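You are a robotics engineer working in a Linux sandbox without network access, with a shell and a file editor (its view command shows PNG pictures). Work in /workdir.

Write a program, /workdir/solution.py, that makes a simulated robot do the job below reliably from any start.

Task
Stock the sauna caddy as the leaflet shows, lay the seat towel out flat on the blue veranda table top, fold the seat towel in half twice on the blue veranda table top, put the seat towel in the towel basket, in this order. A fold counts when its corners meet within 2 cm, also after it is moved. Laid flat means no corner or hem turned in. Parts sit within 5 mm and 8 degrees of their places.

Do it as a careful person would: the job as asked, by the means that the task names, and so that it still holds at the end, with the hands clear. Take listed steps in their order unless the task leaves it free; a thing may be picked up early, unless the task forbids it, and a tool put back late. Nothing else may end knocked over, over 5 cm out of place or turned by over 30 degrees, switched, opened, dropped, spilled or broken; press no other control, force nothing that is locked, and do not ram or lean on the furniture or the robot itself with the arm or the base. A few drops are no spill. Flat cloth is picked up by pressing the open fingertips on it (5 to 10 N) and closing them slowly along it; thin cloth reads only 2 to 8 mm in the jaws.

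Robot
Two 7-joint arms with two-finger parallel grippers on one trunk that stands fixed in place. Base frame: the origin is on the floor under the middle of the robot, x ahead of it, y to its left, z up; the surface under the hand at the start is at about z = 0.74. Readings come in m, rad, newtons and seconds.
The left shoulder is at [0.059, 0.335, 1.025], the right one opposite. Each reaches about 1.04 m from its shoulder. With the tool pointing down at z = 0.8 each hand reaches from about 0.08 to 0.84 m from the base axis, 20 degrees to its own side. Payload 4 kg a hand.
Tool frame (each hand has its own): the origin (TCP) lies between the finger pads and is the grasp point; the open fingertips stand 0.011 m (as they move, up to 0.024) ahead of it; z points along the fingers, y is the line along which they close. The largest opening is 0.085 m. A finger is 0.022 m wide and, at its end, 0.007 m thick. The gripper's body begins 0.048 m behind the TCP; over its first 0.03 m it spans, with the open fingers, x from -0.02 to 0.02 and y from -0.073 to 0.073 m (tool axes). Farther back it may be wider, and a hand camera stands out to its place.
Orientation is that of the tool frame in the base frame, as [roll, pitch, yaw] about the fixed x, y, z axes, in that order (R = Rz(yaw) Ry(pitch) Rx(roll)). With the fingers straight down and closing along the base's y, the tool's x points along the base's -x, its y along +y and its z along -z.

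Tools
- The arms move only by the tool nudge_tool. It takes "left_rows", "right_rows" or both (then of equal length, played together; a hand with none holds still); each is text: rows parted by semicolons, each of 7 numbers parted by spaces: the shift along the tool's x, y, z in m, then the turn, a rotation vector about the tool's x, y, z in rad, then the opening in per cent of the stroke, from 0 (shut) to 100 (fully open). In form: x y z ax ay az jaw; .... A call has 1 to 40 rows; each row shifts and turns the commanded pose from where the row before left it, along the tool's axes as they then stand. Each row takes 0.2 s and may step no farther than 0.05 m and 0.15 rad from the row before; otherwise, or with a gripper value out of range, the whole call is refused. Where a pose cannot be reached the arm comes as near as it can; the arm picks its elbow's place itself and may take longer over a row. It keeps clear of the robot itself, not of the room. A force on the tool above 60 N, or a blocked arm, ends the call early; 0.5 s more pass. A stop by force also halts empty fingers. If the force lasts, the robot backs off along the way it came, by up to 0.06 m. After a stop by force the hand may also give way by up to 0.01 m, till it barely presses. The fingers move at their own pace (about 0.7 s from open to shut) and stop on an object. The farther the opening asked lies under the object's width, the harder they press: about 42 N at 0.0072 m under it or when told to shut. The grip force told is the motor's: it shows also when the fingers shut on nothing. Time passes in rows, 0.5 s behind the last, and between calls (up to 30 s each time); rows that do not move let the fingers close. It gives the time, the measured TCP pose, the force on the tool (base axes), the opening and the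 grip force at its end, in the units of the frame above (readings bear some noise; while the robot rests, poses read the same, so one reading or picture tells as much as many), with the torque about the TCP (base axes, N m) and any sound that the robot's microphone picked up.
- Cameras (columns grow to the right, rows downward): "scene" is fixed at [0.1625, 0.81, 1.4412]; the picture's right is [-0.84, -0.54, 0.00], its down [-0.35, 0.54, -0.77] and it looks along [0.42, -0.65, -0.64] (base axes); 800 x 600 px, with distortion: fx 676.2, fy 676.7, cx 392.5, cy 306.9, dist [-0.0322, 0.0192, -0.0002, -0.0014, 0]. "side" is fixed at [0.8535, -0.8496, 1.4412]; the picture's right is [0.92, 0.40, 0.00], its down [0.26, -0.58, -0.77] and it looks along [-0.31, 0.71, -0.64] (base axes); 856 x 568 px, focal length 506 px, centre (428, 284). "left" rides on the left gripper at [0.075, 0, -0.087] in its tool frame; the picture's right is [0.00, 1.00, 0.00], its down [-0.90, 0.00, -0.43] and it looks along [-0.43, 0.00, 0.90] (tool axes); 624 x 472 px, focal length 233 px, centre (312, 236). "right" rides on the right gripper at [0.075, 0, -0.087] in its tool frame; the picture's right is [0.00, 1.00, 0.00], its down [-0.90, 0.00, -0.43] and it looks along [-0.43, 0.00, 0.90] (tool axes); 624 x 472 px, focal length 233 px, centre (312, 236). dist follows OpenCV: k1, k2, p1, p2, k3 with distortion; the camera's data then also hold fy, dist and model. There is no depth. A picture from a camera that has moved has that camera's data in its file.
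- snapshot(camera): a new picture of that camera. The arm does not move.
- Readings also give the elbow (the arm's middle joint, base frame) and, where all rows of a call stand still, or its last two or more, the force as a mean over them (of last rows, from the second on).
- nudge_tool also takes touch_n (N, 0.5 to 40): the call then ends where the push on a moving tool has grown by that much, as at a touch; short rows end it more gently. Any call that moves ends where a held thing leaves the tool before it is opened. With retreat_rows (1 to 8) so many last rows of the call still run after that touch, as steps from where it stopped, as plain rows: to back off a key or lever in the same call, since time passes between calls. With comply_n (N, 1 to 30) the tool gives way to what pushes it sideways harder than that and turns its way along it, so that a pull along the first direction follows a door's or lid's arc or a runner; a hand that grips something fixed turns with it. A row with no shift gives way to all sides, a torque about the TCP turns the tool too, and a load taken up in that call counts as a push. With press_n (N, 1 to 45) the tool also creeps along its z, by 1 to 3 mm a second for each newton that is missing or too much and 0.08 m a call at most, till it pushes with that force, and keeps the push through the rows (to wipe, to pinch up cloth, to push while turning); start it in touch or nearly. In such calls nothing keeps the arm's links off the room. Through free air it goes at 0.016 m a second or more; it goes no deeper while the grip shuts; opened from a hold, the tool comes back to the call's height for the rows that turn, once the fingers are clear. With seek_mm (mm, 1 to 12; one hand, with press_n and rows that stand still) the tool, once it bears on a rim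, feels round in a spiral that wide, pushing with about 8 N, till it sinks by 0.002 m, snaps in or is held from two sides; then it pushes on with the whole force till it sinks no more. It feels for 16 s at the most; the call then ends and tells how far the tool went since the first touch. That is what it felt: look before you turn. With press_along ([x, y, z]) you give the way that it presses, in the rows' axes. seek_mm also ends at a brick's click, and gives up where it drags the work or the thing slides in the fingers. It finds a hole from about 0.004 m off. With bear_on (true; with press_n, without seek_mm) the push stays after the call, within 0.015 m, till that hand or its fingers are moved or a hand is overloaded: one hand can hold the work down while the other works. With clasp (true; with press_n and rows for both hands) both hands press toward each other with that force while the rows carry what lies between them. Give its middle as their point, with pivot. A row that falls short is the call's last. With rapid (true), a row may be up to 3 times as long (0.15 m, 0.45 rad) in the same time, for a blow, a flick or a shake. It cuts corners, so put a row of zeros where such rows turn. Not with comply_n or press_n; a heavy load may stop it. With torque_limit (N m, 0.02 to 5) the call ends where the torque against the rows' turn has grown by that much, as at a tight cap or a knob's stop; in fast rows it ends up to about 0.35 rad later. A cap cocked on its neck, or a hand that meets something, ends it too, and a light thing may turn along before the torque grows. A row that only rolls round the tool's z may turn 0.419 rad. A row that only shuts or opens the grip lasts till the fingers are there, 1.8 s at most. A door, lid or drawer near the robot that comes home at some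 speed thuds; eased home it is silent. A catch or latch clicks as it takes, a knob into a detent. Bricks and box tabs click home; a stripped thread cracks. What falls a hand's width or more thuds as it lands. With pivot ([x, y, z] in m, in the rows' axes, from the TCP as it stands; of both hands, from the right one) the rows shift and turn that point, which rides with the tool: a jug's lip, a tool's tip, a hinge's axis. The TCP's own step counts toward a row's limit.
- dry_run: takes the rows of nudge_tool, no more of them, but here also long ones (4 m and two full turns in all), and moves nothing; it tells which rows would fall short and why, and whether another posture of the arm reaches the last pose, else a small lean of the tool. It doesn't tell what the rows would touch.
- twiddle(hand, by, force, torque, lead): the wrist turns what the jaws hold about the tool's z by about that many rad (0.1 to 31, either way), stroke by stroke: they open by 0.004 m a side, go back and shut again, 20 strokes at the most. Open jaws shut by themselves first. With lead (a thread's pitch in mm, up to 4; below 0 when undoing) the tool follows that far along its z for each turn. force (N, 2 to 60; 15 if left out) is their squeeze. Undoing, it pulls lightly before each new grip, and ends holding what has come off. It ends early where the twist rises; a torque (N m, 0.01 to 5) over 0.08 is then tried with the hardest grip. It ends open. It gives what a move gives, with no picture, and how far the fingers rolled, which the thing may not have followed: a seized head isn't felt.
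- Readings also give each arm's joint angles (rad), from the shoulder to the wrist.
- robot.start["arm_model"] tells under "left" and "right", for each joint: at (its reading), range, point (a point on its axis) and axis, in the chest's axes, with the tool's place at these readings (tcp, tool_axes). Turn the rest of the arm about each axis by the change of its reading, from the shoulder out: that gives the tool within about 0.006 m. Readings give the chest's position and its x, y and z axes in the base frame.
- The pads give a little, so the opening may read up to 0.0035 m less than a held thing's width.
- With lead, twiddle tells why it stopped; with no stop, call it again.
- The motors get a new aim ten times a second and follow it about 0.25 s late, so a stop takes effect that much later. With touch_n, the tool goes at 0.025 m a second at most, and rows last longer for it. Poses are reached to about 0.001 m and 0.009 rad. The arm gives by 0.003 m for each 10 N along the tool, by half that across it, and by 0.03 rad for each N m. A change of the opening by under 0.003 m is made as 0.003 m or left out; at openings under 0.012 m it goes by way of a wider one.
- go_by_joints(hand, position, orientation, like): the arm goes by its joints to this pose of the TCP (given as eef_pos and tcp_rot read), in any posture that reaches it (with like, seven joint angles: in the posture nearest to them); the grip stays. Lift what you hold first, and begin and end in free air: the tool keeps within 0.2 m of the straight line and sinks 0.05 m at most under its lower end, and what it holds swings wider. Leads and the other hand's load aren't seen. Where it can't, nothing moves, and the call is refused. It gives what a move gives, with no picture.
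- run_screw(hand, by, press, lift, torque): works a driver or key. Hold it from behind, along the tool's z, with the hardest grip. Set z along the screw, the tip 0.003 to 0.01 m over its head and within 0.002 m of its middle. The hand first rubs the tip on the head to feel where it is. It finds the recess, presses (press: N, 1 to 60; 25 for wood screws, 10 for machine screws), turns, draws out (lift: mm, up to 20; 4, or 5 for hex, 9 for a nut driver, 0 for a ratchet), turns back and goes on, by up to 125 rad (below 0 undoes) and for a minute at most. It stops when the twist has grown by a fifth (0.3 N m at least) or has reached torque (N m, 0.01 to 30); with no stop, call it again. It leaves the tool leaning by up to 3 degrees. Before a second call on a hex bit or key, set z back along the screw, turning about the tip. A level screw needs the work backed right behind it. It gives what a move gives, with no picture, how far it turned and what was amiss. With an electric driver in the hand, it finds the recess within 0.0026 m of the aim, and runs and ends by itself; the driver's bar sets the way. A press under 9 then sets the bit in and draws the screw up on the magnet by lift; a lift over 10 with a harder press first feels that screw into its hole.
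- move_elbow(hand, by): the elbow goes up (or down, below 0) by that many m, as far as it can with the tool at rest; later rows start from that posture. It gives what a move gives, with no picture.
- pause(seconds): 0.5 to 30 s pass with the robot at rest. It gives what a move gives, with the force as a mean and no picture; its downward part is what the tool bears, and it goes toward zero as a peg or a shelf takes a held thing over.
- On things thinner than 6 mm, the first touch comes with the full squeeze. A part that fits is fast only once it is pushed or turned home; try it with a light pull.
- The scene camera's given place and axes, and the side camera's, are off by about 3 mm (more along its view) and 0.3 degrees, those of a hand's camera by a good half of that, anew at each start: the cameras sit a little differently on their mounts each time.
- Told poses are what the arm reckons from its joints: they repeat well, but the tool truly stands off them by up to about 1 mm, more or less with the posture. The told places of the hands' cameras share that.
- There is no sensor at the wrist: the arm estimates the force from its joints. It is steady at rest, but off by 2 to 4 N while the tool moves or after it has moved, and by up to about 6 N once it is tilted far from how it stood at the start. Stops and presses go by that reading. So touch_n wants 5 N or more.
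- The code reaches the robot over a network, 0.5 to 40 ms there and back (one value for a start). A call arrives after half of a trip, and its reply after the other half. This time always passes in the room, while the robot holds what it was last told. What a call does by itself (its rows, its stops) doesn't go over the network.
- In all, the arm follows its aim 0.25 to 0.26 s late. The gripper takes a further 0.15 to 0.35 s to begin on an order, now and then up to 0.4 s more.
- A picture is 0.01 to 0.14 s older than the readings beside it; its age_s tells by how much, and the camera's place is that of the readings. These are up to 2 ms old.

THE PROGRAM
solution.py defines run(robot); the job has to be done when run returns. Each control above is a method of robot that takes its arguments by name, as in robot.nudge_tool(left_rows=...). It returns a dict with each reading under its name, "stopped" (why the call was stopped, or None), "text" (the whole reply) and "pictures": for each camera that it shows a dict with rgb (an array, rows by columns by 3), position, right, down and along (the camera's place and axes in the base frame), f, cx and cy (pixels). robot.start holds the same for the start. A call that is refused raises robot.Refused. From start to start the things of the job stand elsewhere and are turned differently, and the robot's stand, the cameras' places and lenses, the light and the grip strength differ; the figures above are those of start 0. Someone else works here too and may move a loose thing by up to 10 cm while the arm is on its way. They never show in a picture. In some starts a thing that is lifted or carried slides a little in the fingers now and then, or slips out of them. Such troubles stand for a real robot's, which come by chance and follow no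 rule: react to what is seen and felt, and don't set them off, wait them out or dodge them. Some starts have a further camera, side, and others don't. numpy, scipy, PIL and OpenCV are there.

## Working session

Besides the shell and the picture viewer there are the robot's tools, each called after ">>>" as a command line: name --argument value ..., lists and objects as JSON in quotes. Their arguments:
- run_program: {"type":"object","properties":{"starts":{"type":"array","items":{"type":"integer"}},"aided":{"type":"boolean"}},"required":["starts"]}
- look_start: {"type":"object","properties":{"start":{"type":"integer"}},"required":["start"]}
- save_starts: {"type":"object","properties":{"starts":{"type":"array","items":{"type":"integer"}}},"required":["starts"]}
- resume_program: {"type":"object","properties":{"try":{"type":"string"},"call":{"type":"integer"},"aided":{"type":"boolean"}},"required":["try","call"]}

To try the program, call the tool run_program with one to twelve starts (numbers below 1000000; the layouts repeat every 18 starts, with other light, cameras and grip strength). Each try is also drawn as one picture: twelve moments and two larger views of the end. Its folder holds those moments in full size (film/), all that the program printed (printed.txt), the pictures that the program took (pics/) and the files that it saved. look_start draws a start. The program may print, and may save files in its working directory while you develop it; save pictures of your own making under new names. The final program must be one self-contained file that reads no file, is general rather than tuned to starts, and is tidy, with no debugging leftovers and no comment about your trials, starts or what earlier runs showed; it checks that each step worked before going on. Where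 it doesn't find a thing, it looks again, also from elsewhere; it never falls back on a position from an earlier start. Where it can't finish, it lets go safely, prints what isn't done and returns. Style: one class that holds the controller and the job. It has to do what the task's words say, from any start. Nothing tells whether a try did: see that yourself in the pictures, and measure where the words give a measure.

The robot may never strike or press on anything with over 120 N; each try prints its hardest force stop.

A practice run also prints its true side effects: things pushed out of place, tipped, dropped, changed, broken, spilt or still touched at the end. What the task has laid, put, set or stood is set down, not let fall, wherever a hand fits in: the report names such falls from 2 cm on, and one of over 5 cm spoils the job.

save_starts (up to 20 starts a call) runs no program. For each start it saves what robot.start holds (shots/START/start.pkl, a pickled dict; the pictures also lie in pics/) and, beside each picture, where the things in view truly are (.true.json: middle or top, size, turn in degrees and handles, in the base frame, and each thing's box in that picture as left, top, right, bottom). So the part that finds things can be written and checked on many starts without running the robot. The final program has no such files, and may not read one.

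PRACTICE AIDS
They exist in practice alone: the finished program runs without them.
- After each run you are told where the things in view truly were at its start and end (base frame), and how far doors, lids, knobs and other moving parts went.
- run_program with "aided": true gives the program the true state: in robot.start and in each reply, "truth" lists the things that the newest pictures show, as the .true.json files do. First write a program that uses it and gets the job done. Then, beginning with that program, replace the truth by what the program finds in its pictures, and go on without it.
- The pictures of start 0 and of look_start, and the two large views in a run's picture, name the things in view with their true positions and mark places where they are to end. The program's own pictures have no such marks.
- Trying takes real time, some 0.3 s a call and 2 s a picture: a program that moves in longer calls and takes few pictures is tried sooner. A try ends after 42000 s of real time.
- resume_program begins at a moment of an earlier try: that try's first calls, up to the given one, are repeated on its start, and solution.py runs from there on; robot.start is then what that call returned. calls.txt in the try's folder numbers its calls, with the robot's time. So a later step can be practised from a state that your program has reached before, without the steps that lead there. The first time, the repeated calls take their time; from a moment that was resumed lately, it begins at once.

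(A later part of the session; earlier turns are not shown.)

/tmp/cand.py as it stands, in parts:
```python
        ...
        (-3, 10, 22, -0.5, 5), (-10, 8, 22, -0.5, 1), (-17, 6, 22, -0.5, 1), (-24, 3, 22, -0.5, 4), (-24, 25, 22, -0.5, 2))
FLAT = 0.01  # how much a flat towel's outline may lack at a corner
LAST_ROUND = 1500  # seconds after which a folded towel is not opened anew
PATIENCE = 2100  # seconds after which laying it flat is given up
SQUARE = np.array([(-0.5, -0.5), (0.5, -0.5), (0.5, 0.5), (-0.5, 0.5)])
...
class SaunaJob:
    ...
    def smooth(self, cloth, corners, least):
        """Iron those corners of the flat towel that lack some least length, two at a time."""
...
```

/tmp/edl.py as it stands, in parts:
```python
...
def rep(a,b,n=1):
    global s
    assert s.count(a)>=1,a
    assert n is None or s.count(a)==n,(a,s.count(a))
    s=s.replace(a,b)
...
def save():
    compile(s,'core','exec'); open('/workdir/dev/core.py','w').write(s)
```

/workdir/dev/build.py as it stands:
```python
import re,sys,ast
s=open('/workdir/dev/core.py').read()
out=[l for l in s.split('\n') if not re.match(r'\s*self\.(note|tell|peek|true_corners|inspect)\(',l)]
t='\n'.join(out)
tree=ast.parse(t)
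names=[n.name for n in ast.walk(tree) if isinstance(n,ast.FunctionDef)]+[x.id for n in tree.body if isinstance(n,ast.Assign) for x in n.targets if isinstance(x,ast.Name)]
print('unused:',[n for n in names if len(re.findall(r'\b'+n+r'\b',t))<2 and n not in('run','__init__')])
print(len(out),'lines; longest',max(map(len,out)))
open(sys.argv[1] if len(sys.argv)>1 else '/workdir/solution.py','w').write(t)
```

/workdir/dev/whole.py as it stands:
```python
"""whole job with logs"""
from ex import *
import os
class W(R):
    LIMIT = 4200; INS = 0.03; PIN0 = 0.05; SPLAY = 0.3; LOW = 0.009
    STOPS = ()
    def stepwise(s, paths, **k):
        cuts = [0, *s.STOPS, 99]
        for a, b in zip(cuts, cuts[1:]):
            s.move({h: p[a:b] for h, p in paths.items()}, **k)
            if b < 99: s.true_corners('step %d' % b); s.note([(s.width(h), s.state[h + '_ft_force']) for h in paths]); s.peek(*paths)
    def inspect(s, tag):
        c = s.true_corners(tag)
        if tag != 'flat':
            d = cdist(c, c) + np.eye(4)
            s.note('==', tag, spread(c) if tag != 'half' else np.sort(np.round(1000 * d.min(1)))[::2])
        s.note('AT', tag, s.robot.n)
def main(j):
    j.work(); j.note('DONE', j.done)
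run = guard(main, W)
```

```bash
cd /workdir; sed -n 1330,1720p /tmp/cand.py
```

```text
    def choose_twist(self, holds, gap):
        """Turn each hand's camera inward or outward, so that both have room in some holds. Returns whether they do."""
        options = {hand: [] for hand in SIDE}
        for halves in range(-1, 4):
            self.twist = {hand: SIDE[hand] * np.pi * halves for hand in SIDE}
            for hand in SIDE:
                poses = [self.hands_at(hold, gap)[hand] for hold in holds]
                strain = max(abs(pose.yaw - hold.angle - self.twist[hand]) for pose, hold in zip(poses, holds))
                if strain < 0.5 and all(self.fits(hand, pose) for pose in poses):
                    options[hand].append((self.twist[hand], 0.05 * strain + 0.0005 * halves, poses))
        best = -np.inf
        for (left, left_cost, left_poses), (right, right_cost, right_poses) in product(*options.values()):
            apart = min(0.05, *map(self.apart, left_poses, right_poses))
            if apart > 0.02 and apart - left_cost - right_cost > best:
                best, self.twist = apart - left_cost - right_cost, {"left": left, "right": right}
        return best > -np.inf

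    def plan_lay(self, grip, gap, end, way, length, sweep):
        """The holds that lift cloth till a length hangs free, draw it down along a way to an end and sweep on from there.

        Away from the robot it is drawn up over the table's edge, which combs its free hem out.
        Returns None where the hands have no room."""
        if way[0] > 0.5:
            high = Hold(max(self.front - 0.04, CROSSBAR + 0.016), end.y, length + 0.05, end.angle, grip.span)
            down = [high._replace(lift=length - 0.065), high._replace(x=self.front + 0.02, lift=length - 0.06),
                    high._replace(x=self.front + 0.45 * length, lift=0.72 * length)]
        else:
            high = Hold(*(end[:2] - (length + 0.035) * way), length + 0.05, end.angle, grip.span)
            down = [high._replace(lift=length + 0.012), shifted(high, 0.05 * way)._replace(lift=length - 0.012)]
        plan = Lay(grip, [Hold(*(2 * np.array(grip[:2]) + high[:2]) / 3, high.lift, grip.angle, grip.span), high],
                   down + [shifted(end, -0.02 * way, 0.022), end], [shifted(end, ahead * way)._replace(lift=lift) for ahead, lift in sweep])
        if grip.x - grip.span / 2 * abs(np.cos(grip.angle)) > self.front + 0.012 and self.choose_twist([grip, *plan.up, *plan.down, *plan.off], gap):
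            return plan
        return None

    def approach(self, hold, gap):
        """Bring both open hands over a hold. Returns whether they got there."""
        self.park(*SIDE)
        self.hold = READY
        ready = self.move({hand: [pose] for hand, pose in self.hands_at(self.hold, gap).items()})
        ready = ready and self.carry(hold._replace(lift=0.14), gap=gap)
        self.hold = hold._replace(lift=0.02)
        return ready

    def pinch_pair(self, hold, gap, most=0.009):
        """Pinch the cloth at both places of a hold, whose tilt pins it under the forward or the rear fingers.

        Returns whether both jaws have cloth."""
        poses, drift = self.hands_at(hold, gap), np.sign(hold.tilt) * forward(hold)
        ready = self.approach(hold, gap) and self.move({hand: [pose._replace(z=pose.z + 0.025)] for hand, pose in poses.items()}, rest=1)
        self.hold = shifted(self.hold, gap / 2 * drift)
        return ready and self.pinch(poses, drift, most)

    def lay(self, plan, gap):
        """Pinch the cloth and carry out a planned lay. Returns whether both hands kept it to the end."""
        if not self.pinch_pair(plan.grip, gap):
            self.drop(*SIDE)
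            return False
        held = self.carry(self.hold._replace(lift=0.05), *plan.up, rest=5) and self.grips(*SIDE)
        held = held and self.carry(plan.down[0], pace=0.02, rest=1)
        if held and self.carry(*plan.down[1:], pace=0.025) and self.grips(*SIDE):
            self.release(*plan.off)
            return True
        self.abandon()
        return False

    def release(self, hold, *sweep):
        """Open the fingers on the way to a hold, sweep on through more holds, and leave."""
        self.carry(hold, gap=0.03, rest=3)
        if sweep:
            self.carry(*sweep, gap=0.03, pace=0.012)
        self.carry(self.hold._replace(lift=0.15, tilt=0.0), gap=0.03)
        self.park(*SIDE)

    def abandon(self):
        """Set down in the clear whatever the hands still hold."""
        holding = [hand for hand in SIDE if self.grips(hand)]
        if holding and all(self.goal[hand].gap == 0 for hand in SIDE):
            self.measure_hold()
            aside = sum(SIDE[hand] for hand in holding) * self.hold.span / 2
            self.carry(self.hold._replace(lift=max(self.hold.lift, 0.25)),
                       Hold(self.site[0], self.site[1] - aside / 2, 0.4, np.pi / 2, self.hold.span))
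        if len(holding) == 2:
            self.carry(Hold(self.site[0] + 0.08, self.site[1], 0.02, np.pi / 2, min(self.hold.span, 0.3)))
        elif holding:
            hand = holding[0]
            self.park(OTHER[hand])
            self.go(hand, *(self.leaning(hand, self.site + (ahead, SIDE[hand] * aside), lift, 0.0, 0.0)
                            for ahead, aside, lift in ((0.0, -0.05, 0.4), (0.05, 0.12, 0.02))))
        self.drop(*SIDE)

    def draw_out(self, hand):
        """Hang the towel from one hand, draw it along the table, and pinch its tail with the other hand."""
        way = np.array([0.0, SIDE[hand]])
        here, line = np.array(self.goal[hand][:2]), self.site + (0.02, 0.0)
        self.go(OTHER[hand], self.park_pose(OTHER[hand])._replace(y=line[1] - 0.45 * SIDE[hand], yaw=-0.6 * SIDE[hand]))
        self.go(hand, self.leaning(hand, (2 * here + line) / 3, 0.2, self.goal[hand].yaw, 0.0),
                self.leaning(hand, line - 0.18 * way, 0.55, 0.0, 0.0), rest=4)
        if not self.grips(hand):
            return False
        self.go(hand, *(self.leaning(hand, line + along * way, lift, 0.0, 0.0) for along, lift in ((0.0, 0.4), (0.19, 0.19), (0.23, 0.16))),
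                pace=0.035)
        cloth = self.map_towel(self.look_down(OTHER[hand], line - 0.16 * way + (0.03, 0.0), 1.02)) if self.grips(hand) else None
        if cloth is None:
            return False
        tail = find_tip(cloth, -way)
        corners = [corner for corner in find_corners(cloth) if (corner[0] - tail[0]) @ way < 0.05]
        return self.pinch_tip(OTHER[hand], *min(corners or [tail], key=lambda corner: corner[0] @ way))

    def stretch(self):
        """Lift the towel by both hands and part them until it is taut. Returns whether both still have it."""
        self.measure_hold()
        self.twist = {hand: np.pi * np.round(self.goal[hand].yaw / np.pi) - np.pi / 2 for hand in SIDE}
        place = np.array(self.goal["left"][:2]), np.array(self.goal["right"][:2])
        self.move({hand: [self.leaning(hand, at, 0.17, self.twist[hand] + self.hold.angle, 0.0)] for hand, at in zip(SIDE, place)})
        self.hold = self.hold._replace(lift=0.17)
        if self.grips(*SIDE) and self.carry(Hold(*self.site, 0.3, np.pi / 2, min(self.hold.span, 0.3))):
            self.carry(self.hold._replace(span=0.51), touch_n=5)
            self.measure_hold()
            self.carry(self.hold._replace(span=self.hold.span - 0.012))
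        return self.grips(*SIDE)

    def open_heap(self, cloth, turn):
        """Take the towel by a tip and by the corner that then hangs lowest, and lay it down stretched between them."""
        middle = cloth.outline.mean(0)
        tips = sorted((find_tip(cloth, heading(angle)) for angle in np.arange(0, 2 * np.pi, np.pi / 8)),
                      key=lambda found: -np.linalg.norm(found[0] - middle))
        tips = [(tip, inward) for tip, inward in tips[2 * (turn % 4):]
                if np.all(self.room(tip + 0.02 * inward) > (0.02, 0.06, 0.07, 0.05))]
        tip, inward = tips[0] if tips else (middle, unit(self.site - middle))
        hand = "left" if tip[1] > middle[1] else "right"
        self.park(*SIDE)
        if not self.pinch_tip(hand, tip, inward):
            return self.park(hand)
        for passes in range(3):
            if not (self.draw_out(hand) and self.stretch()):
                return self.abandon()
            if self.hold.span > 0.36 or passes == 2:
                break
            self.carry(self.hold._replace(lift=0.06, span=min(self.hold.span, 0.28)))
            self.drop(hand)
            hand = OTHER[hand]
        line = self.site + (0.11, 0.0) + np.arange(-0.3, 0.3, 0.005)[:, None] * (0, 1)
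        free = line[np.all(self.room(line) > (0.0, 0.075, 0.085, 0.045), axis=1) | (np.abs(line - self.site)[:, 1] < 0.15)]
        end = Hold(*free.mean(0), 0.008, np.pi / 2, min(self.hold.span, np.ptp(free[:, 1])))
        if not self.carry(shifted(end, (-0.3, 0.0), 0.31)._replace(span=self.hold.span), shifted(end, (-0.12, 0.0), 0.12), end, pace=0.03):
            return self.abandon()
        self.release(end)

    def lay_by_hem(self, cloth, hem, kind):
        """Take a hem with both hands and lay the towel out behind it. Returns whether there was room to try.

        The hands keep away from the corners, which would stay creased, except from sharp ones, where the layers meet."""
        line, depth, gap = hem.line, 0.046, 0.058
        inward = leftward(line[-1] - line[0])
        for margin, short in product((0.065, 0.035), depth + np.array([0.0, 0.02, 0.04])):
            ends = [spaced(way, 0.016 if unit(leg(cloth, way[0], 0.07)) @ unit(leg(cloth, way[0], -0.07)) > 0.35 else margin)[1]
                    for way in (line, line[::-1])]
            right, left = sorted(ends, key=lambda end: end[1] + 0.4 * end[0] * (line[0, 1] + line[-1, 1]) / 2)
            edge = hold_between(*raised([left, right], 0.0))
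            facing = np.sign(inward @ forward(edge))
            grip = shifted(edge, (depth - gap / 2) * facing * forward(edge))._replace(tilt=0.05 * facing)
            angle = np.pi / 2 if kind != "side" else 0.0 if left[0] > right[0] else np.pi
            way = heading(angle + np.pi / 2 if kind == "side" else np.pi * (kind == "near"))
            ahead = np.sign(way @ heading(angle - np.pi / 2))
            end = Hold(*(self.site + (hem.drop / 2 - short) * way), 0.01, angle, grip.span, LEAN * ahead)
            plan = self.plan_lay(grip, gap, end, way, hem.drop - depth + 0.015, ((0.004, 0.01), (0.05, 0.008)))
            if plan is not None:
                self.last_lay = kind
                self.balked = [] if self.lay(plan, gap) else self.balked + [kind]
                return True
        return False

    def stroke(self, hand, tip, way):
        """The poses of a pinned stroke toward a tip, by opening, push and slope; None where the hand has no room."""
        for swerve, turn in product((0.0, 0.35, -0.35, 0.7, -0.7), (0.0, np.pi)):
            along = way @ spin(swerve)
            yaw, slack = self.wrist_yaw(hand, tip, self.nearest_yaw(hand, tip, along) + turn)

            def pose(gap, lift, rise):
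                return self.leaning(hand, tip + (gap / 2 - PIN) * along, lift + min(rise, 0.0), yaw, gap,
                                    rise / np.hypot(gap + 0.007, rise) * along)

            if slack > 0.08 and all(self.fits(hand, pose(gap, 0.0, SKIM)) for gap in (0.014, STROKE)):
                return pose
        return None

    def iron(self, tips):
        """Flatten tips of the cloth: one finger pins it, and as the jaws open the other one skims outward over the tip.

        `tips` has, for each hand, the point where a tip belongs, the way outward, and how deep it is turned in.
        The outer finger rises as it meets a turned-in tip, to turn it like a page, and ends by laying it down."""
        strokes = {hand: self.stroke(hand, tip, way) for hand, (tip, way, _) in tips.items()}
        strokes = {hand: pose for hand, pose in strokes.items() if pose}
        gaps = np.arange(0.012, PIN - 0.004, 0.004)
        if not strokes or not self.move({hand: [pose(gaps[0], lift, SKIM) for lift in (0.1, 0.03)]
                                         for hand, pose in strokes.items()}, rest=1):
            return
        paths = {}
        for hand, pose in strokes.items():
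            self.go(hand, pose(gaps[0], -0.004, SKIM), touch_n=6)
            level = self.tool(hand)[0][2] - pose(gaps[0], 0.0, SKIM).z - 0.002
            cut = tips[hand][2]
            rises = np.interp(gaps + 0.007 - PIN + 2 * cut, (0.003, 0.012), (0.0015, 0.011)) if cut else np.full(len(gaps), SKIM)
            steps = list(zip(gaps, rises)) + [(gaps[-1], rise) for rise in (rises[-1], SKIM, 0.001, 0.001, SKIM)]
            paths[hand] = [pose(gap, level, rise)._replace(gap=next_gap) for (gap, rise), (next_gap, _) in zip(steps[:1] + steps, steps)]
        self.move(paths, rest=2, stroking=True)
        for lift in (0.03, 0.1):
            self.move({hand: [pose(steps[-1][0], lift, SKIM)] for hand, pose in strokes.items()})

    def peel_ways(self, hand, tip, way):
        """The poses in which a hand comes over a tip, feels for it, and bends it back; None where it has no room."""
        for share, swerve, turn in product((1.0, 0.7, 0.4), (0.0, 0.3, -0.3), (0.0, np.pi)):
            along = way @ spin(swerve)
            yaw, slack = self.wrist_yaw(hand, tip, self.nearest_yaw(hand, tip, along) + turn)

            def poses(inward, lift, gap, lean, rows):
                return rows * [self.leaning(hand, tip - DOG_EAR * way - inward / 1000 * along, lift / 1000, yaw, gap / 1000,
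                                            -min(lean, share * lean) * along)]

            nip, peel = ([pose for step in steps for pose in poses(*step)] for steps in (NIP, PEEL))
            if slack > 0.3 and all(self.fits(hand, pose) for pose in set(nip + peel)):
                return poses(0, 100, 40, 0, 1), nip, peel
        return None

    def uncurl(self, hand, tip, way):
        """Shut the jaws just over a tip of the halved towel; if it stands up between them, bend it the other way."""
        ways = self.peel_ways(hand, tip, way)
        if ways is None:
            return
        over, nip, peel = ways
        for _ in range(3):
            if not (self.go(hand, *over, *nip) and self.grips(hand)):
                break
            self.go(hand, *peel, pace=0.015, stroking=True)
        self.set_gap(hand, 0.024, rest=2)
        self.go(hand, *over)

    def smooth(self, cloth, corners, least):
        """Iron those corners of the flat towel that lack some least length, two at a time."""
        self.park(*SIDE)
        for edge in edges(corners, heading(0.0)):
            cuts = cdist(edge, cloth.outline).min(1)
            self.iron({hand: (tip, diagonal(corners, tip), max(cut, DOG_EAR) * (cut > 0.007))
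                       for hand, tip, cut in zip(("right", "left"), edge, cuts) if cut >= least})
        self.park(*SIDE)

    def lies_as(self, cloth, size, stray, misfit):
        """The corners, long side first, if the cloth lies as a rectangle of a size within some limits; otherwise None."""
        if cloth is None or cloth.cut:
            return None
        corners, strayed = fit_sheet(cloth)
        sides = np.linalg.norm(np.roll(corners, -1, 0) - corners, axis=1)
        first = int(sides[0] + sides[2] < sides[1] + sides[3])
        errors = np.roll(sides, -first) - np.tile(size, 2)
        return np.roll(corners, -first, 0) if strayed < stray and np.abs(errors).max() < misfit else None

    def choose_lay(self, cloth, corners):
        """The kind of lay that best mends a towel which lies nearly flat.

        A lay opens what is turned up at the trailing hem; what is tucked under has to pass over the table's edge."""
        near, far = (cdist(edge, cloth.outline).min(1).max() > FLAT for edge in edges(corners, heading(0.0)))
        length, width = (np.linalg.norm(np.diff(edges(corners, heading(angle)), axis=1), axis=-1).min() for angle in (0.0, np.pi / 2))
        if self.last_lay == "flip" and (far or width < TOWEL[1] - 0.01):
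            return "near"
        if length < TOWEL[0] - 0.012:
            return "flip" if self.last_lay == "side" and width > TOWEL[1] - 0.01 and not near else "far" if self.last_lay == "side" else "side"
        if self.last_lay != "far" and (near or not far and self.last_lay != "near"):
            return "far"
        return "near" if self.last_lay == "far" and width < TOWEL[1] - 0.01 else "flip"

    def spread(self, cloth, turn, wish):
        """Open the towel further: by a hem where one shows, if possible with the kind of lay wished for, otherwise by its tips."""
        options = []
        for hem in find_hems(cloth) if self.stalled < 3 else []:
            far = leftward(hem.line[-1] - hem.line[0])[0] < 0
            for kind in ["side"] if hem.drop == TOWEL[0] else ["far"] if far else ["near", "flip"]:
                liking = (kind == wish) + 0.15 * (kind == "far") - 0.1 * (kind == "flip") - 0.2 * (kind == self.last_lay)
                options.append((hem.merit + liking - 0.6 * self.balked.count(kind), hem, kind))
        options.sort(key=lambda option: -option[0])
        if any(self.lay_by_hem(cloth, hem, kind) for _, hem, kind in options[:10]):
            self.stalled = self.stalled + 1 if cloth.area < 0.75 * np.prod(TOWEL) else 0
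        else:
            self.stalled, self.last_lay = 0, None
            self.open_heap(cloth, turn)

    def lay_flat(self):
        """Open the towel out until it lies flat. Returns its corners, or None."""
        smoothed, unseen = False, 0
        for turn in range(30):
            self.park(*SIDE)
            cloth = self.see_towel(self.site)
            unseen += cloth is None
            if unseen > 2 or self.state["t"] > PATIENCE:
                break
            corners = self.lies_as(cloth, TOWEL, 0.07, 0.05)
            lack = 1.0 if corners is None else cdist(corners, cloth.outline).min(1).max()
            if not smoothed and 0.006 < lack < 0.045 and self.lies_as(cloth, TOWEL, 0.045, 0.014) is not None:
                self.smooth(cloth, corners, 0.006)
                smoothed = True
            elif lack < FLAT and self.lies_as(cloth, TOWEL, FLAT + 0.001, 0.012) is not None:
                return corners
            elif cloth is not None:
                self.spread(cloth, turn, None if corners is None else self.choose_lay(cloth, corners))
                smoothed = False
        return None

    # ---- folding and stowing ----

    def slide(self, steps):
        """Rest the fingertips on the towel and slide it along through the hands' poses in some steps. Returns whether they arrived."""
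        if not self.move({hand: [pose._replace(z=pose.z + 0.02)] for hand, pose in steps[0].items()}, rest=1):
            return False
        paths = {}
        for hand, pose in steps[0].items():
            for _ in range(2):  # the force's reading may tell of a touch in the air
                self.go(hand, pose._replace(z=pose.z - 0.01), touch_n=5)
                level = self.tool(hand)[0][2] - pose.z - 0.002
                if level < 0:
                    break
            paths[hand] = [step[hand]._replace(z=step[hand].z + level) for step in steps]
        return self.move(paths, pace=0.025, rest=1, stroking=True)

    def uncrumple(self, layers):
        """Where a scooped edge has crumpled between the fingers, open them till it springs straight and shut them again."""
        for hand in 3 * list(SIDE):
            if 0.005 < self.width(hand) - SQUEEZED[layers] < 0.02:
                for ahead, rise, gap, rest in ((-0.008, 0.0, 0.024, 2), (0.0, -0.004, 0.0, 4), (0.0, 0.0, 0.0, 0)):
                    self.go(hand, self.hands_at(shifted(self.hold, (ahead, 0.0), rise), gap)[hand], rest=rest, stroking=True)

    def scoop(self, corners, layers):
        """Pull the towel's near edge out over the table's, lift it from below and take all its layers by their faces.

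        Returns where the corners lay once they had been pulled along, or None if a hand has not got every layer."""
        near, margin = edges(corners, heading(0.0))[0], 0.03 if layers == 1 else 0.021
        start = hold_between(*raised([inset(near, -margin), inset(near, margin)], 0.0))
        play = 0.06 + max(0.0, 0.5 * (self.front - NEAREST))
        corners = within(np.r_[start[:2], start.angle], corners)

        def hands(edge, inside, lift, gap, tilt):
            lift, upright = max(lift, layers * LAYER - max(tilt, 0.0) * gap), np.sqrt(1 - tilt ** 2)
            hold = shifted(edge, (inside - min(lift, 0.0) * tilt / upright + gap / 2 * upright) * forward(edge))
            return self.hands_at(hold._replace(lift=lift, tilt=tilt), gap)

        self.twist = {"left": 0.0, "right": -np.pi} if layers == 1 else {"left": np.pi, "right": -2 * np.pi}
        if not self.approach(shifted(start, (0.02, 0.0)), 0.06):
            return self.park(*SIDE)
        for extra in (0.0, 0.002, 0.006):
            slant = 0.39 if layers > 1 and not extra and self.front > NEAREST + 0.025 else 0.32
            brink = start._replace(x=self.front - OVERHANG[layers] - extra, y=np.clip(start.y, -play, play), angle=np.pi / 2)
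            if not self.slide([hands(Hold(*step), -0.012, 0.0, 0.06, -0.04) for step in np.linspace(start, brink, 6)]):
                break
            way = scoop_way(layers, extra) * (1, 1, 1, slant)
            steps = [hands(brink, *step) for step in way]
            self.move({hand: [late[hand]._replace(gap=step[hand].gap) for late, step in zip(steps, steps[1:])] for hand in SIDE},
                      rest=2, stroking=True)
            self.hold = shifted(brink, (way[-1, 0], 0.0), way[-1, 1])._replace(tilt=slant)
            self.lip = LIP[layers] + extra
            self.uncrumple(layers)
            if self.grips(*SIDE) and min(map(self.width, SIDE)) > SQUEEZED[layers]:
                return placed(np.r_[brink[:2], brink.angle], corners)
            steps = [hands(brink, *step) for step in UNSCOOP * (1, 1, 1, slant)]
            self.move({hand: [step[hand] for step in steps] for hand in SIDE}, rest=1, stroking=True)
            start = brink
        return self.park(*SIDE)

    def let_down(self, way, *hands):
        """Let a scooped edge go, hand after hand, and tip it over along a way. The corners keep their place if theirs is the last."""
        holds = [shifted(self.hold, ahead * way, rise) for ahead, rise in LEAVE]
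        for hand in hands:
            poses = [self.hands_at(hold, 0.022)[hand] for hold in holds]
            self.go(hand, poses[0], rest=3)
            self.go(hand, *poses[1:], pace=0.012)
        self.hold = holds[-1]
        self.carry(self.hold._replace(lift=0.15, tilt=0.0), gap=0.022)
        self.park(*SIDE)

    def swung(self, flap, past, high):
        """The hold of a flap whose edge is some share of its free length past the crease and over the table."""
        tips = (flap.near + flap.far) / 2 + past * flap.free[:, None] * unit(flap.far - flap.near)
        hold = hold_between(*raised(tips, 0.009 + flap.layers * LAYER + high * flap.free.mean()))
        return hold._replace(span=flap.span, splay=0.3, cant=high * (flap.free[0] - flap.free[1]))

    def swing_over(self, flap):
        """Swing a flap over till its crease forms; if that is not in the middle, swing back and try with another length.

        Returns the flap as it was last seen, or None if the hands were stopped."""
        steps, z = UPSWING, TABLE + flap.layers * LAYER
        for _ in range(3):
            if not self.carry(*(self.swung(flap, *step) for step in steps), pace=0.03, rest=2):
                return None
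```

```bash
cd /workdir; sed -n 1720,2200p /tmp/cand.py
```

```text
                return None
            far, creases = [], []
            for hand, corner, middle in zip(SIDE, flap.far, (flap.near + flap.far) / 2):
                view, aside = self.look(hand), np.array([0.0, SIDE[hand]])
                far.append(sight_corner(view, corner, aside, z))
                creases.append(sight_edge(view, middle, heading(np.pi), aside, z + 0.0016 * flap.layers))
            slip = far - flap.far
            spare = (np.subtract(far, creases) - (flap.far - flap.near) / 2)[:, 0] - BULGE[flap.layers]
            if flap.layers > 1:  # the folded side stands too high to be sighted well
                slip[1, 1] = slip[0, 1]
                spare[:] = spare[0] + np.clip(spare[1] + 0.004 - spare[0], -0.01, 0.01) / 4
            slip[:, 1] = slip[:, 1].mean() - 0.0015
            flap = flap._replace(near=flap.near + slip * (1, 0), far=flap.far + slip, free=flap.free + np.clip(spare, -0.03, 0.02))
            if abs(spare.mean()) + np.ptp(spare) / 4 < 0.006:
                break
            steps = UPSWING[5:2:-1] + UPSWING[2:]
        return flap

    def fold(self, corners, layers, size):
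        """Bring the near edge, drawn taut, over onto the far one. Returns the corners of the folded towel, or None."""
        corners = self.scoop(corners, layers)
        if corners is None:
            return None
        near, far = edges(corners, heading(0.0))[:, ::-1]
        free = np.linalg.norm(far - near, axis=1) / 2 - self.lip
        flap = self.swing_over(Flap(near, far, free, 1.05 * self.hold.span, layers))
        if flap is None:
            return self.abandon()
        for lean in (1.0, 0.75, 0.5, 0.25, 0.0):
            end = self.swung(flap, DOWNSWING[-1][0], 0.0)._replace(tilt=-0.55 * lean, splay=0.15 + 0.15 * lean)
            if all(self.fits(hand, pose) for hand, pose in self.hands_at(shifted(end, (LEAVE[2][0], 0.0), LEAVE[2][1]), 0.022).items()):
                break
        holds = [self.swung(flap, past, high)._replace(tilt=(0.9 - 2 * high) * end.tilt, splay=end.splay) for past, high in DOWNSWING]
        if not self.carry(*holds, end, pace=0.02, rest=1, stroking=True):
            return self.abandon()
        self.let_down(forward(end), "right", "left")
        cloth = self.see_towel((near + 3 * far).mean(0) / 4, 1.05)
        return self.lies_as(cloth, size, 0.02, 0.024)

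    def fold_once(self, corners):
        """Fold a long hem over and uncurl its corners, for the next fold would tuck in one that stands up."""
        corners = self.fold(corners, 1, HALF)
        if corners is not None:
            self.park(*SIDE)
            for hand, tip in zip(("right", "left"), edges(corners, heading(0.0))[1]):
                self.uncurl(hand, tip, diagonal(corners, tip))
        return corners

    def fold_again(self, corners):
        """Turn the halved towel so that an end faces the robot, and fold that end over."""
        middle = edges(corners, heading(0.0)).mean(0)
        start = hold_between(*raised([inset(middle, -0.07), inset(middle, 0.07)], LAYER))
        play = 0.035 + 0.6 * (self.front - NEAREST)
        spots = np.array([(self.front + HALF[0] / 2 + 0.01, share * play) for share in (0, -0.5, 0.5, -1, 1)])
        spare = self.room(spots[:, None] + spaced(SQUARE * HALF, 0.005))[..., 1:] - (0.07, 0.15, 0.04)
        spot = spots[np.minimum(spare.min((1, 2)), 0).argmax()]
        holds = [shifted(start, (spot - start[:2]) * (share, share ** 2))._replace(angle=start.angle + share * (np.pi - start.angle))
                 for share in np.linspace(0, 1, 12)]
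        if self.approach(start, STROKE) and self.slide([self.hands_at(hold, STROKE) for hold in holds]):
            self.hold = holds[-1]
            self.carry(self.hold._replace(lift=0.1), READY, gap=STROKE)
        self.park(*SIDE)
        corners = self.lies_as(self.see_towel(spot - (0.04, 0.0)), HALF, 0.035, 0.035)
        return None if corners is None else self.fold(squared(corners, 1, HALF), 2, QUARTER)

    def spin_to(self, start, end, turn):
        """Slide the twice folded towel by its middle to a place, turning it on the way. Returns how it then looks."""
        path = [self.leaning("right", start + share * (end - start), 2 * LAYER, share ** 2 * turn - max(turn, 0) - 0.3, STROKE)
                for share in np.linspace(0, 1, 8)]
        if self.go("right", path[0]._replace(z=path[0].z + 0.1)):
            self.slide([{"right": pose} for pose in path])
        self.rise("right", 0.88)
        return self.see_towel(end, 1.0, "right")

    def stow(self, corners):
        """Take the folded towel by the end where its corners meet and lay it in the basket. Returns whether it lies neatly there."""
        self.park(*SIDE)
        self.follow_basket()
        near, far = edges(corners, heading(0.0))[:, 1]
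        cloth = self.spin_to(corners.mean(0), np.array([self.front + 0.15, 0.0]), -np.pi - bearing(far - near))
        corners = self.lies_as(cloth, QUARTER, 0.022, 0.028)
        if corners is None or self.state["t"] < LAST_ROUND and mismatch(cloth) > 1:
            return False
        if self.scoop(squared(corners, 0, QUARTER), 4) is None:
            return False
        length, grip = QUARTER[0] - self.lip, self.hold
        rises = [shifted(grip, (ahead * length, 0.0), high * length) for ahead, high in ((0.05, 0.15), (0.25, 0.5), (0.6, 0.9), (0.8, 1.3))]
        holds = [Hold(*placed(self.basket, (QUARTER[0] / 2 + 0.008 - gone * length, 0.0)), 0.018 + high * length,
                      self.basket[2] + np.pi / 2, grip.span, tilt) for gone, high, tilt in DESCENT]
        if not (self.carry(*rises, holds[0], pace=0.025, rest=3) and self.grips(*SIDE)):
            return self.abandon()
        if not self.carry(*holds[1:], pace=0.02, rest=1, stroking=True):
            return self.abandon()
        self.let_down(-0.55 * forward(self.hold), "left", "right")
        cloth = self.see_towel(self.basket[:2], 1.0, "right")
        folded = self.lies_as(cloth, QUARTER, 0.03, 0.04) is not None and mismatch(cloth) < 1
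        return folded and bool(np.all(np.abs(within(self.basket, cloth.outline)) < np.add(BASKET[:2], 0.02) / 2))

    # ---- the whole job ----

    def tend_towel(self):
        """Lay the towel flat, fold it twice and stow it; after a step that went wrong, begin again by laying it flat."""
        for _ in range(6):
            self.done = 1
            corners = self.lay_flat()
            for fold in (self.fold_once, self.fold_again):
                if corners is not None:
                    self.done += 1
                    corners = fold(corners)
            if corners is not None and self.stow(corners):
                self.done = len(STEPS)
            if self.done == len(STEPS) or self.state["t"] > LAST_ROUND:
                return

    def leave(self):
        """Lower whatever a hand still holds till it rests, let it go, and take the hands clear."""
        for hand in SIDE:
            self.resync(hand)
            if self.state[hand + "_finger_force"] > 5 and self.width(hand) > SQUEEZED[1]:
                self.go(hand, self.goal[hand]._replace(z=TABLE + 0.035), touch_n=6)
                self.set_gap(hand, self.width(hand) + 0.015)
        self.park(*SIDE)

    def work(self):
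        """Do the job, leave the hands clear, and say what is not done."""
        try:
            self.home("right")
            self.done = int(self.stock_caddy())
            self.park("left")
            if self.done and self.find_site():
                self.tend_towel()
        except (self.robot.Refused, ValueError) as trouble:
            print("Cannot go on:", trouble)
        self.leave()
        if self.done < len(STEPS):
            print("Not done:", "; ".join(STEPS[self.done:]))


def run(robot):
    SaunaJob(robot).work()
```

```bash
cd /workdir; cmp solution.py dev/solution_162.py && echo same; grep -n "smooth\|least" dev/core.py | head -30; cat dev/edl.py; ls dev | head -100; ls
```

```text
same
8:from scipy.optimize import least_squares
70:SQUEEZED = {1: 0.0007, 2: 0.0019, 4: 0.003}  # the least that the jaws read on so many layers
885:            fit = least_squares(misses, values[:free], args=(hits, reach / 4), x_scale=doubt[:free], max_nfev=15)
927:        """The least distance between a hand's points at a pose and the posts."""
933:        """Of some poses of the left hand on a part, the one with the most room and the least lean; None if none is in reach."""
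1256:        """The least distance between the hands in two poses."""
1603:    def smooth(self, cloth, corners, least):
1604:        """Iron those corners of the flat towel that lack some least length, two at a time."""
1609:                       for hand, tip, cut in zip(("right", "left"), edge, cuts) if cut >= least})
1656:        smoothed, unseen = False, 0
1665:            if not smoothed and 0.006 < lack < 0.045 and self.lies_as(cloth, TOWEL, 0.045, 0.014) is not None:
1666:                self.note("STEP smooth", lack)
1667:                self.smooth(cloth, corners, 0.006)
1668:                smoothed = True
1674:                smoothed = False
s=open('/workdir/dev/core.py').read()
def rep(a,b,n=1):
    global s
    assert s.count(a)>=1,a
    assert n is None or s.count(a)==n,(a,s.count(a))
    s=s.replace(a,b)
def cut(a,b,new):
    global s
    i=s.index(a); j=s.index(b,i); s=s[:i]+new+s[j:]
def save():
    compile(s,'core','exec'); open('/workdir/dev/core.py','w').write(s)
__pycache__
air.py
al.py
all.txt
av.py
both.py
build.py
built.py
by.py
c1.py
c2.py
cc.py
core.py
core_012.py
core_032.py
core_037.py
core_040.py
core_051.py
core_053.py
core_078.py
core_083.py
core_084.py
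core_089.py
core_092.py
core_093.py
core_094.py
core_100.py
core_103.py
core_113.py
core_117.py
core_130.py
core_138.py
core_141.py
core_149.py
core_152.py
core_162.py
core_163.py
core_165.py
core_168.py
corn.py
count.txt
cp.py
cr.py
crop.py
cz.py
devjob.py
dr.py
e1.py
e_.py
edl.py
ex.py
f1b.py
f2.py
f2b.py
fake.py
flip.py
forced.py
fs.py
ft.py
fu.py
geo.py
hp.py
hp2.py
hv.py
hz.py
hz2.py
ir1.py
ir10.py
ir11.py
ir12.py
ir13.py
ir14.py
ir15.py
ir16.py
ir17.py
ir18.py
ir2.py
ir3.py
ir4.py
ir5.py
ir6.py
ir7.py
ir8.py
ir9.py
j1.py
j2.py
j3.py
j4.py
last.py
lastp.py
lastq.py
lastr.py
lasts.py
layouts.pkl
lays.py
lf.py
lg
lg.py
lib0.py
dev
lg.sh
pics
runs
shots
solution.py
start0
v
```

```bash
cd /workdir/dev; cat > e_.py <<'EOF'
from edl import *
rep('''FLAT = 0.01  # how much a flat towel's outline may lack at a corner
''','''FLAT = 0.01  # how much a flat towel's outline may lack at a corner
CRISP = 0.006  # how much it may lack there without being ironed
''')
rep('def smooth(self, cloth, corners, least):','def smooth(self, cloth, corners):')
rep('"""Iron those corners of the flat towel that lack some least length, two at a time."""','"""Iron the blunt corners of the flat towel, two at a time."""')
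rep('if cut >= least})','if cut >= CRISP})')
rep('if not smoothed and 0.006 < lack','if not smoothed and CRISP < lack')
rep('self.smooth(cloth, corners, 0.006)','self.smooth(cloth, corners)')
save()
EOF
python3 e_.py && python3 build.py /tmp/cand2.py && python3 -m py_compile /tmp/cand2.py && diff /tmp/cand.py /tmp/cand2.py; cat fu.py | head -50; grep -n "note\|tell(\|peek\|true_corners\|inspect\|open(" /tmp/cand2.py
```

```text
unused: []
1861 lines; longest 149
93a94
> CRISP = 0.006  # how much it may lack there without being ironed
1568,1569c1569,1570
<     def smooth(self, cloth, corners, least):
<         """Iron those corners of the flat towel that lack some least length, two at a time."""
---
>     def smooth(self, cloth, corners):
>         """Iron the blunt corners of the flat towel, two at a time."""
1574c1575
<                        for hand, tip, cut in zip(("right", "left"), edge, cuts) if cut >= least})
---
>                        for hand, tip, cut in zip(("right", "left"), edge, cuts) if cut >= CRISP})
1627,1628c1628,1629
<             if not smoothed and 0.006 < lack < 0.045 and self.lies_as(cloth, TOWEL, 0.045, 0.014) is not None:
<                 self.smooth(cloth, corners, 0.006)
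---
>             if not smoothed and CRISP < lack < 0.045 and self.lies_as(cloth, TOWEL, 0.045, 0.014) is not None:
>                 self.smooth(cloth, corners)
"""fake run of smoothing and uncurling"""
from fake import *
from whole import W
import core, time
os.chdir('/tmp')
for run in sys.argv[1:]:
    j=W(Fake()); j.restore(run); j.true_corners=lambda *a:0; j.peek=lambda *a:0; j.grips=lambda *h:True
    mv=j.move; L=[]; N=[]; j.note=lambda *a: a[0] in ('iron','uncurl') and N.append(a[0][0]+''.join(h[0] for h in a[1]))
    def move(paths,**k):
        g=dict(j.goal); r=mv(paths,**k)
        for leg in zip(*paths.values()):
            n=dict(g,**dict(zip(paths,leg)))
            for t in (.33,.66,1) if max(np.abs(np.subtract(n[h],g[h])).max() for h in SIDE)>.1 else (1,):
                P=[Pose(*(np.array(g[h])*(1-t)+t*np.array(n[h]))) for h in SIDE]
                L.append((j.apart(*P),min(cdist([wrist(P[0])],forearm('right',P[1])).min(),cdist([wrist(P[1])],forearm('left',P[0])).min()),min(j.spare_reach(h,p) for h,p in zip(SIDE,P)),-max(np.linalg.norm(tool_axes(p)[:2,2]) for p in P),min(j.clearance(p,box_points(hand_boxes(p.gap),.025),O) for p in P), -max(abs(n[h].yaw-g[h].yaw) for h in SIDE if max(g[h].z,n[h].z)<.9) if any(max(g[h].z,n[h].z)<.9 for h in SIDE) else 0))
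            g=n
        return r
    O=j.obstacles(None); j.move=move; c=j.site+SQUARE*(0.33,0.43); out=[]
    j.smooth(Cloth(spaced(j.site+SQUARE*(0.31,0.41),.002),0,0,0,0),c,.006); out+=[np.round(1000*np.min(L,0)).astype(int)]; L.clear()
    play = 0.06 + max(0.0, 0.5 * (j.front - NEAREST)); c=np.array([j.front+.2375,np.clip(j.site[1],-play,play)])+SQUARE*(.165,.43)
    [j.uncurl(h,t,diagonal(c,t)) for h,t in zip(("right", "left"), edges(c, heading(0.0))[1])]; j.park(*SIDE); out+=[np.round(1000*np.min(L,0)).astype(int)]
    print(run,round(j.front,3),N,*out)
```

```bash
cd /workdir; python3 dev/build.py && cp dev/core.py dev/core_170.py && cp solution.py dev/solution_170.py && python3 -c "import solution; print('imports')"
```

```text
unused: []
1861 lines; longest 149
imports
```

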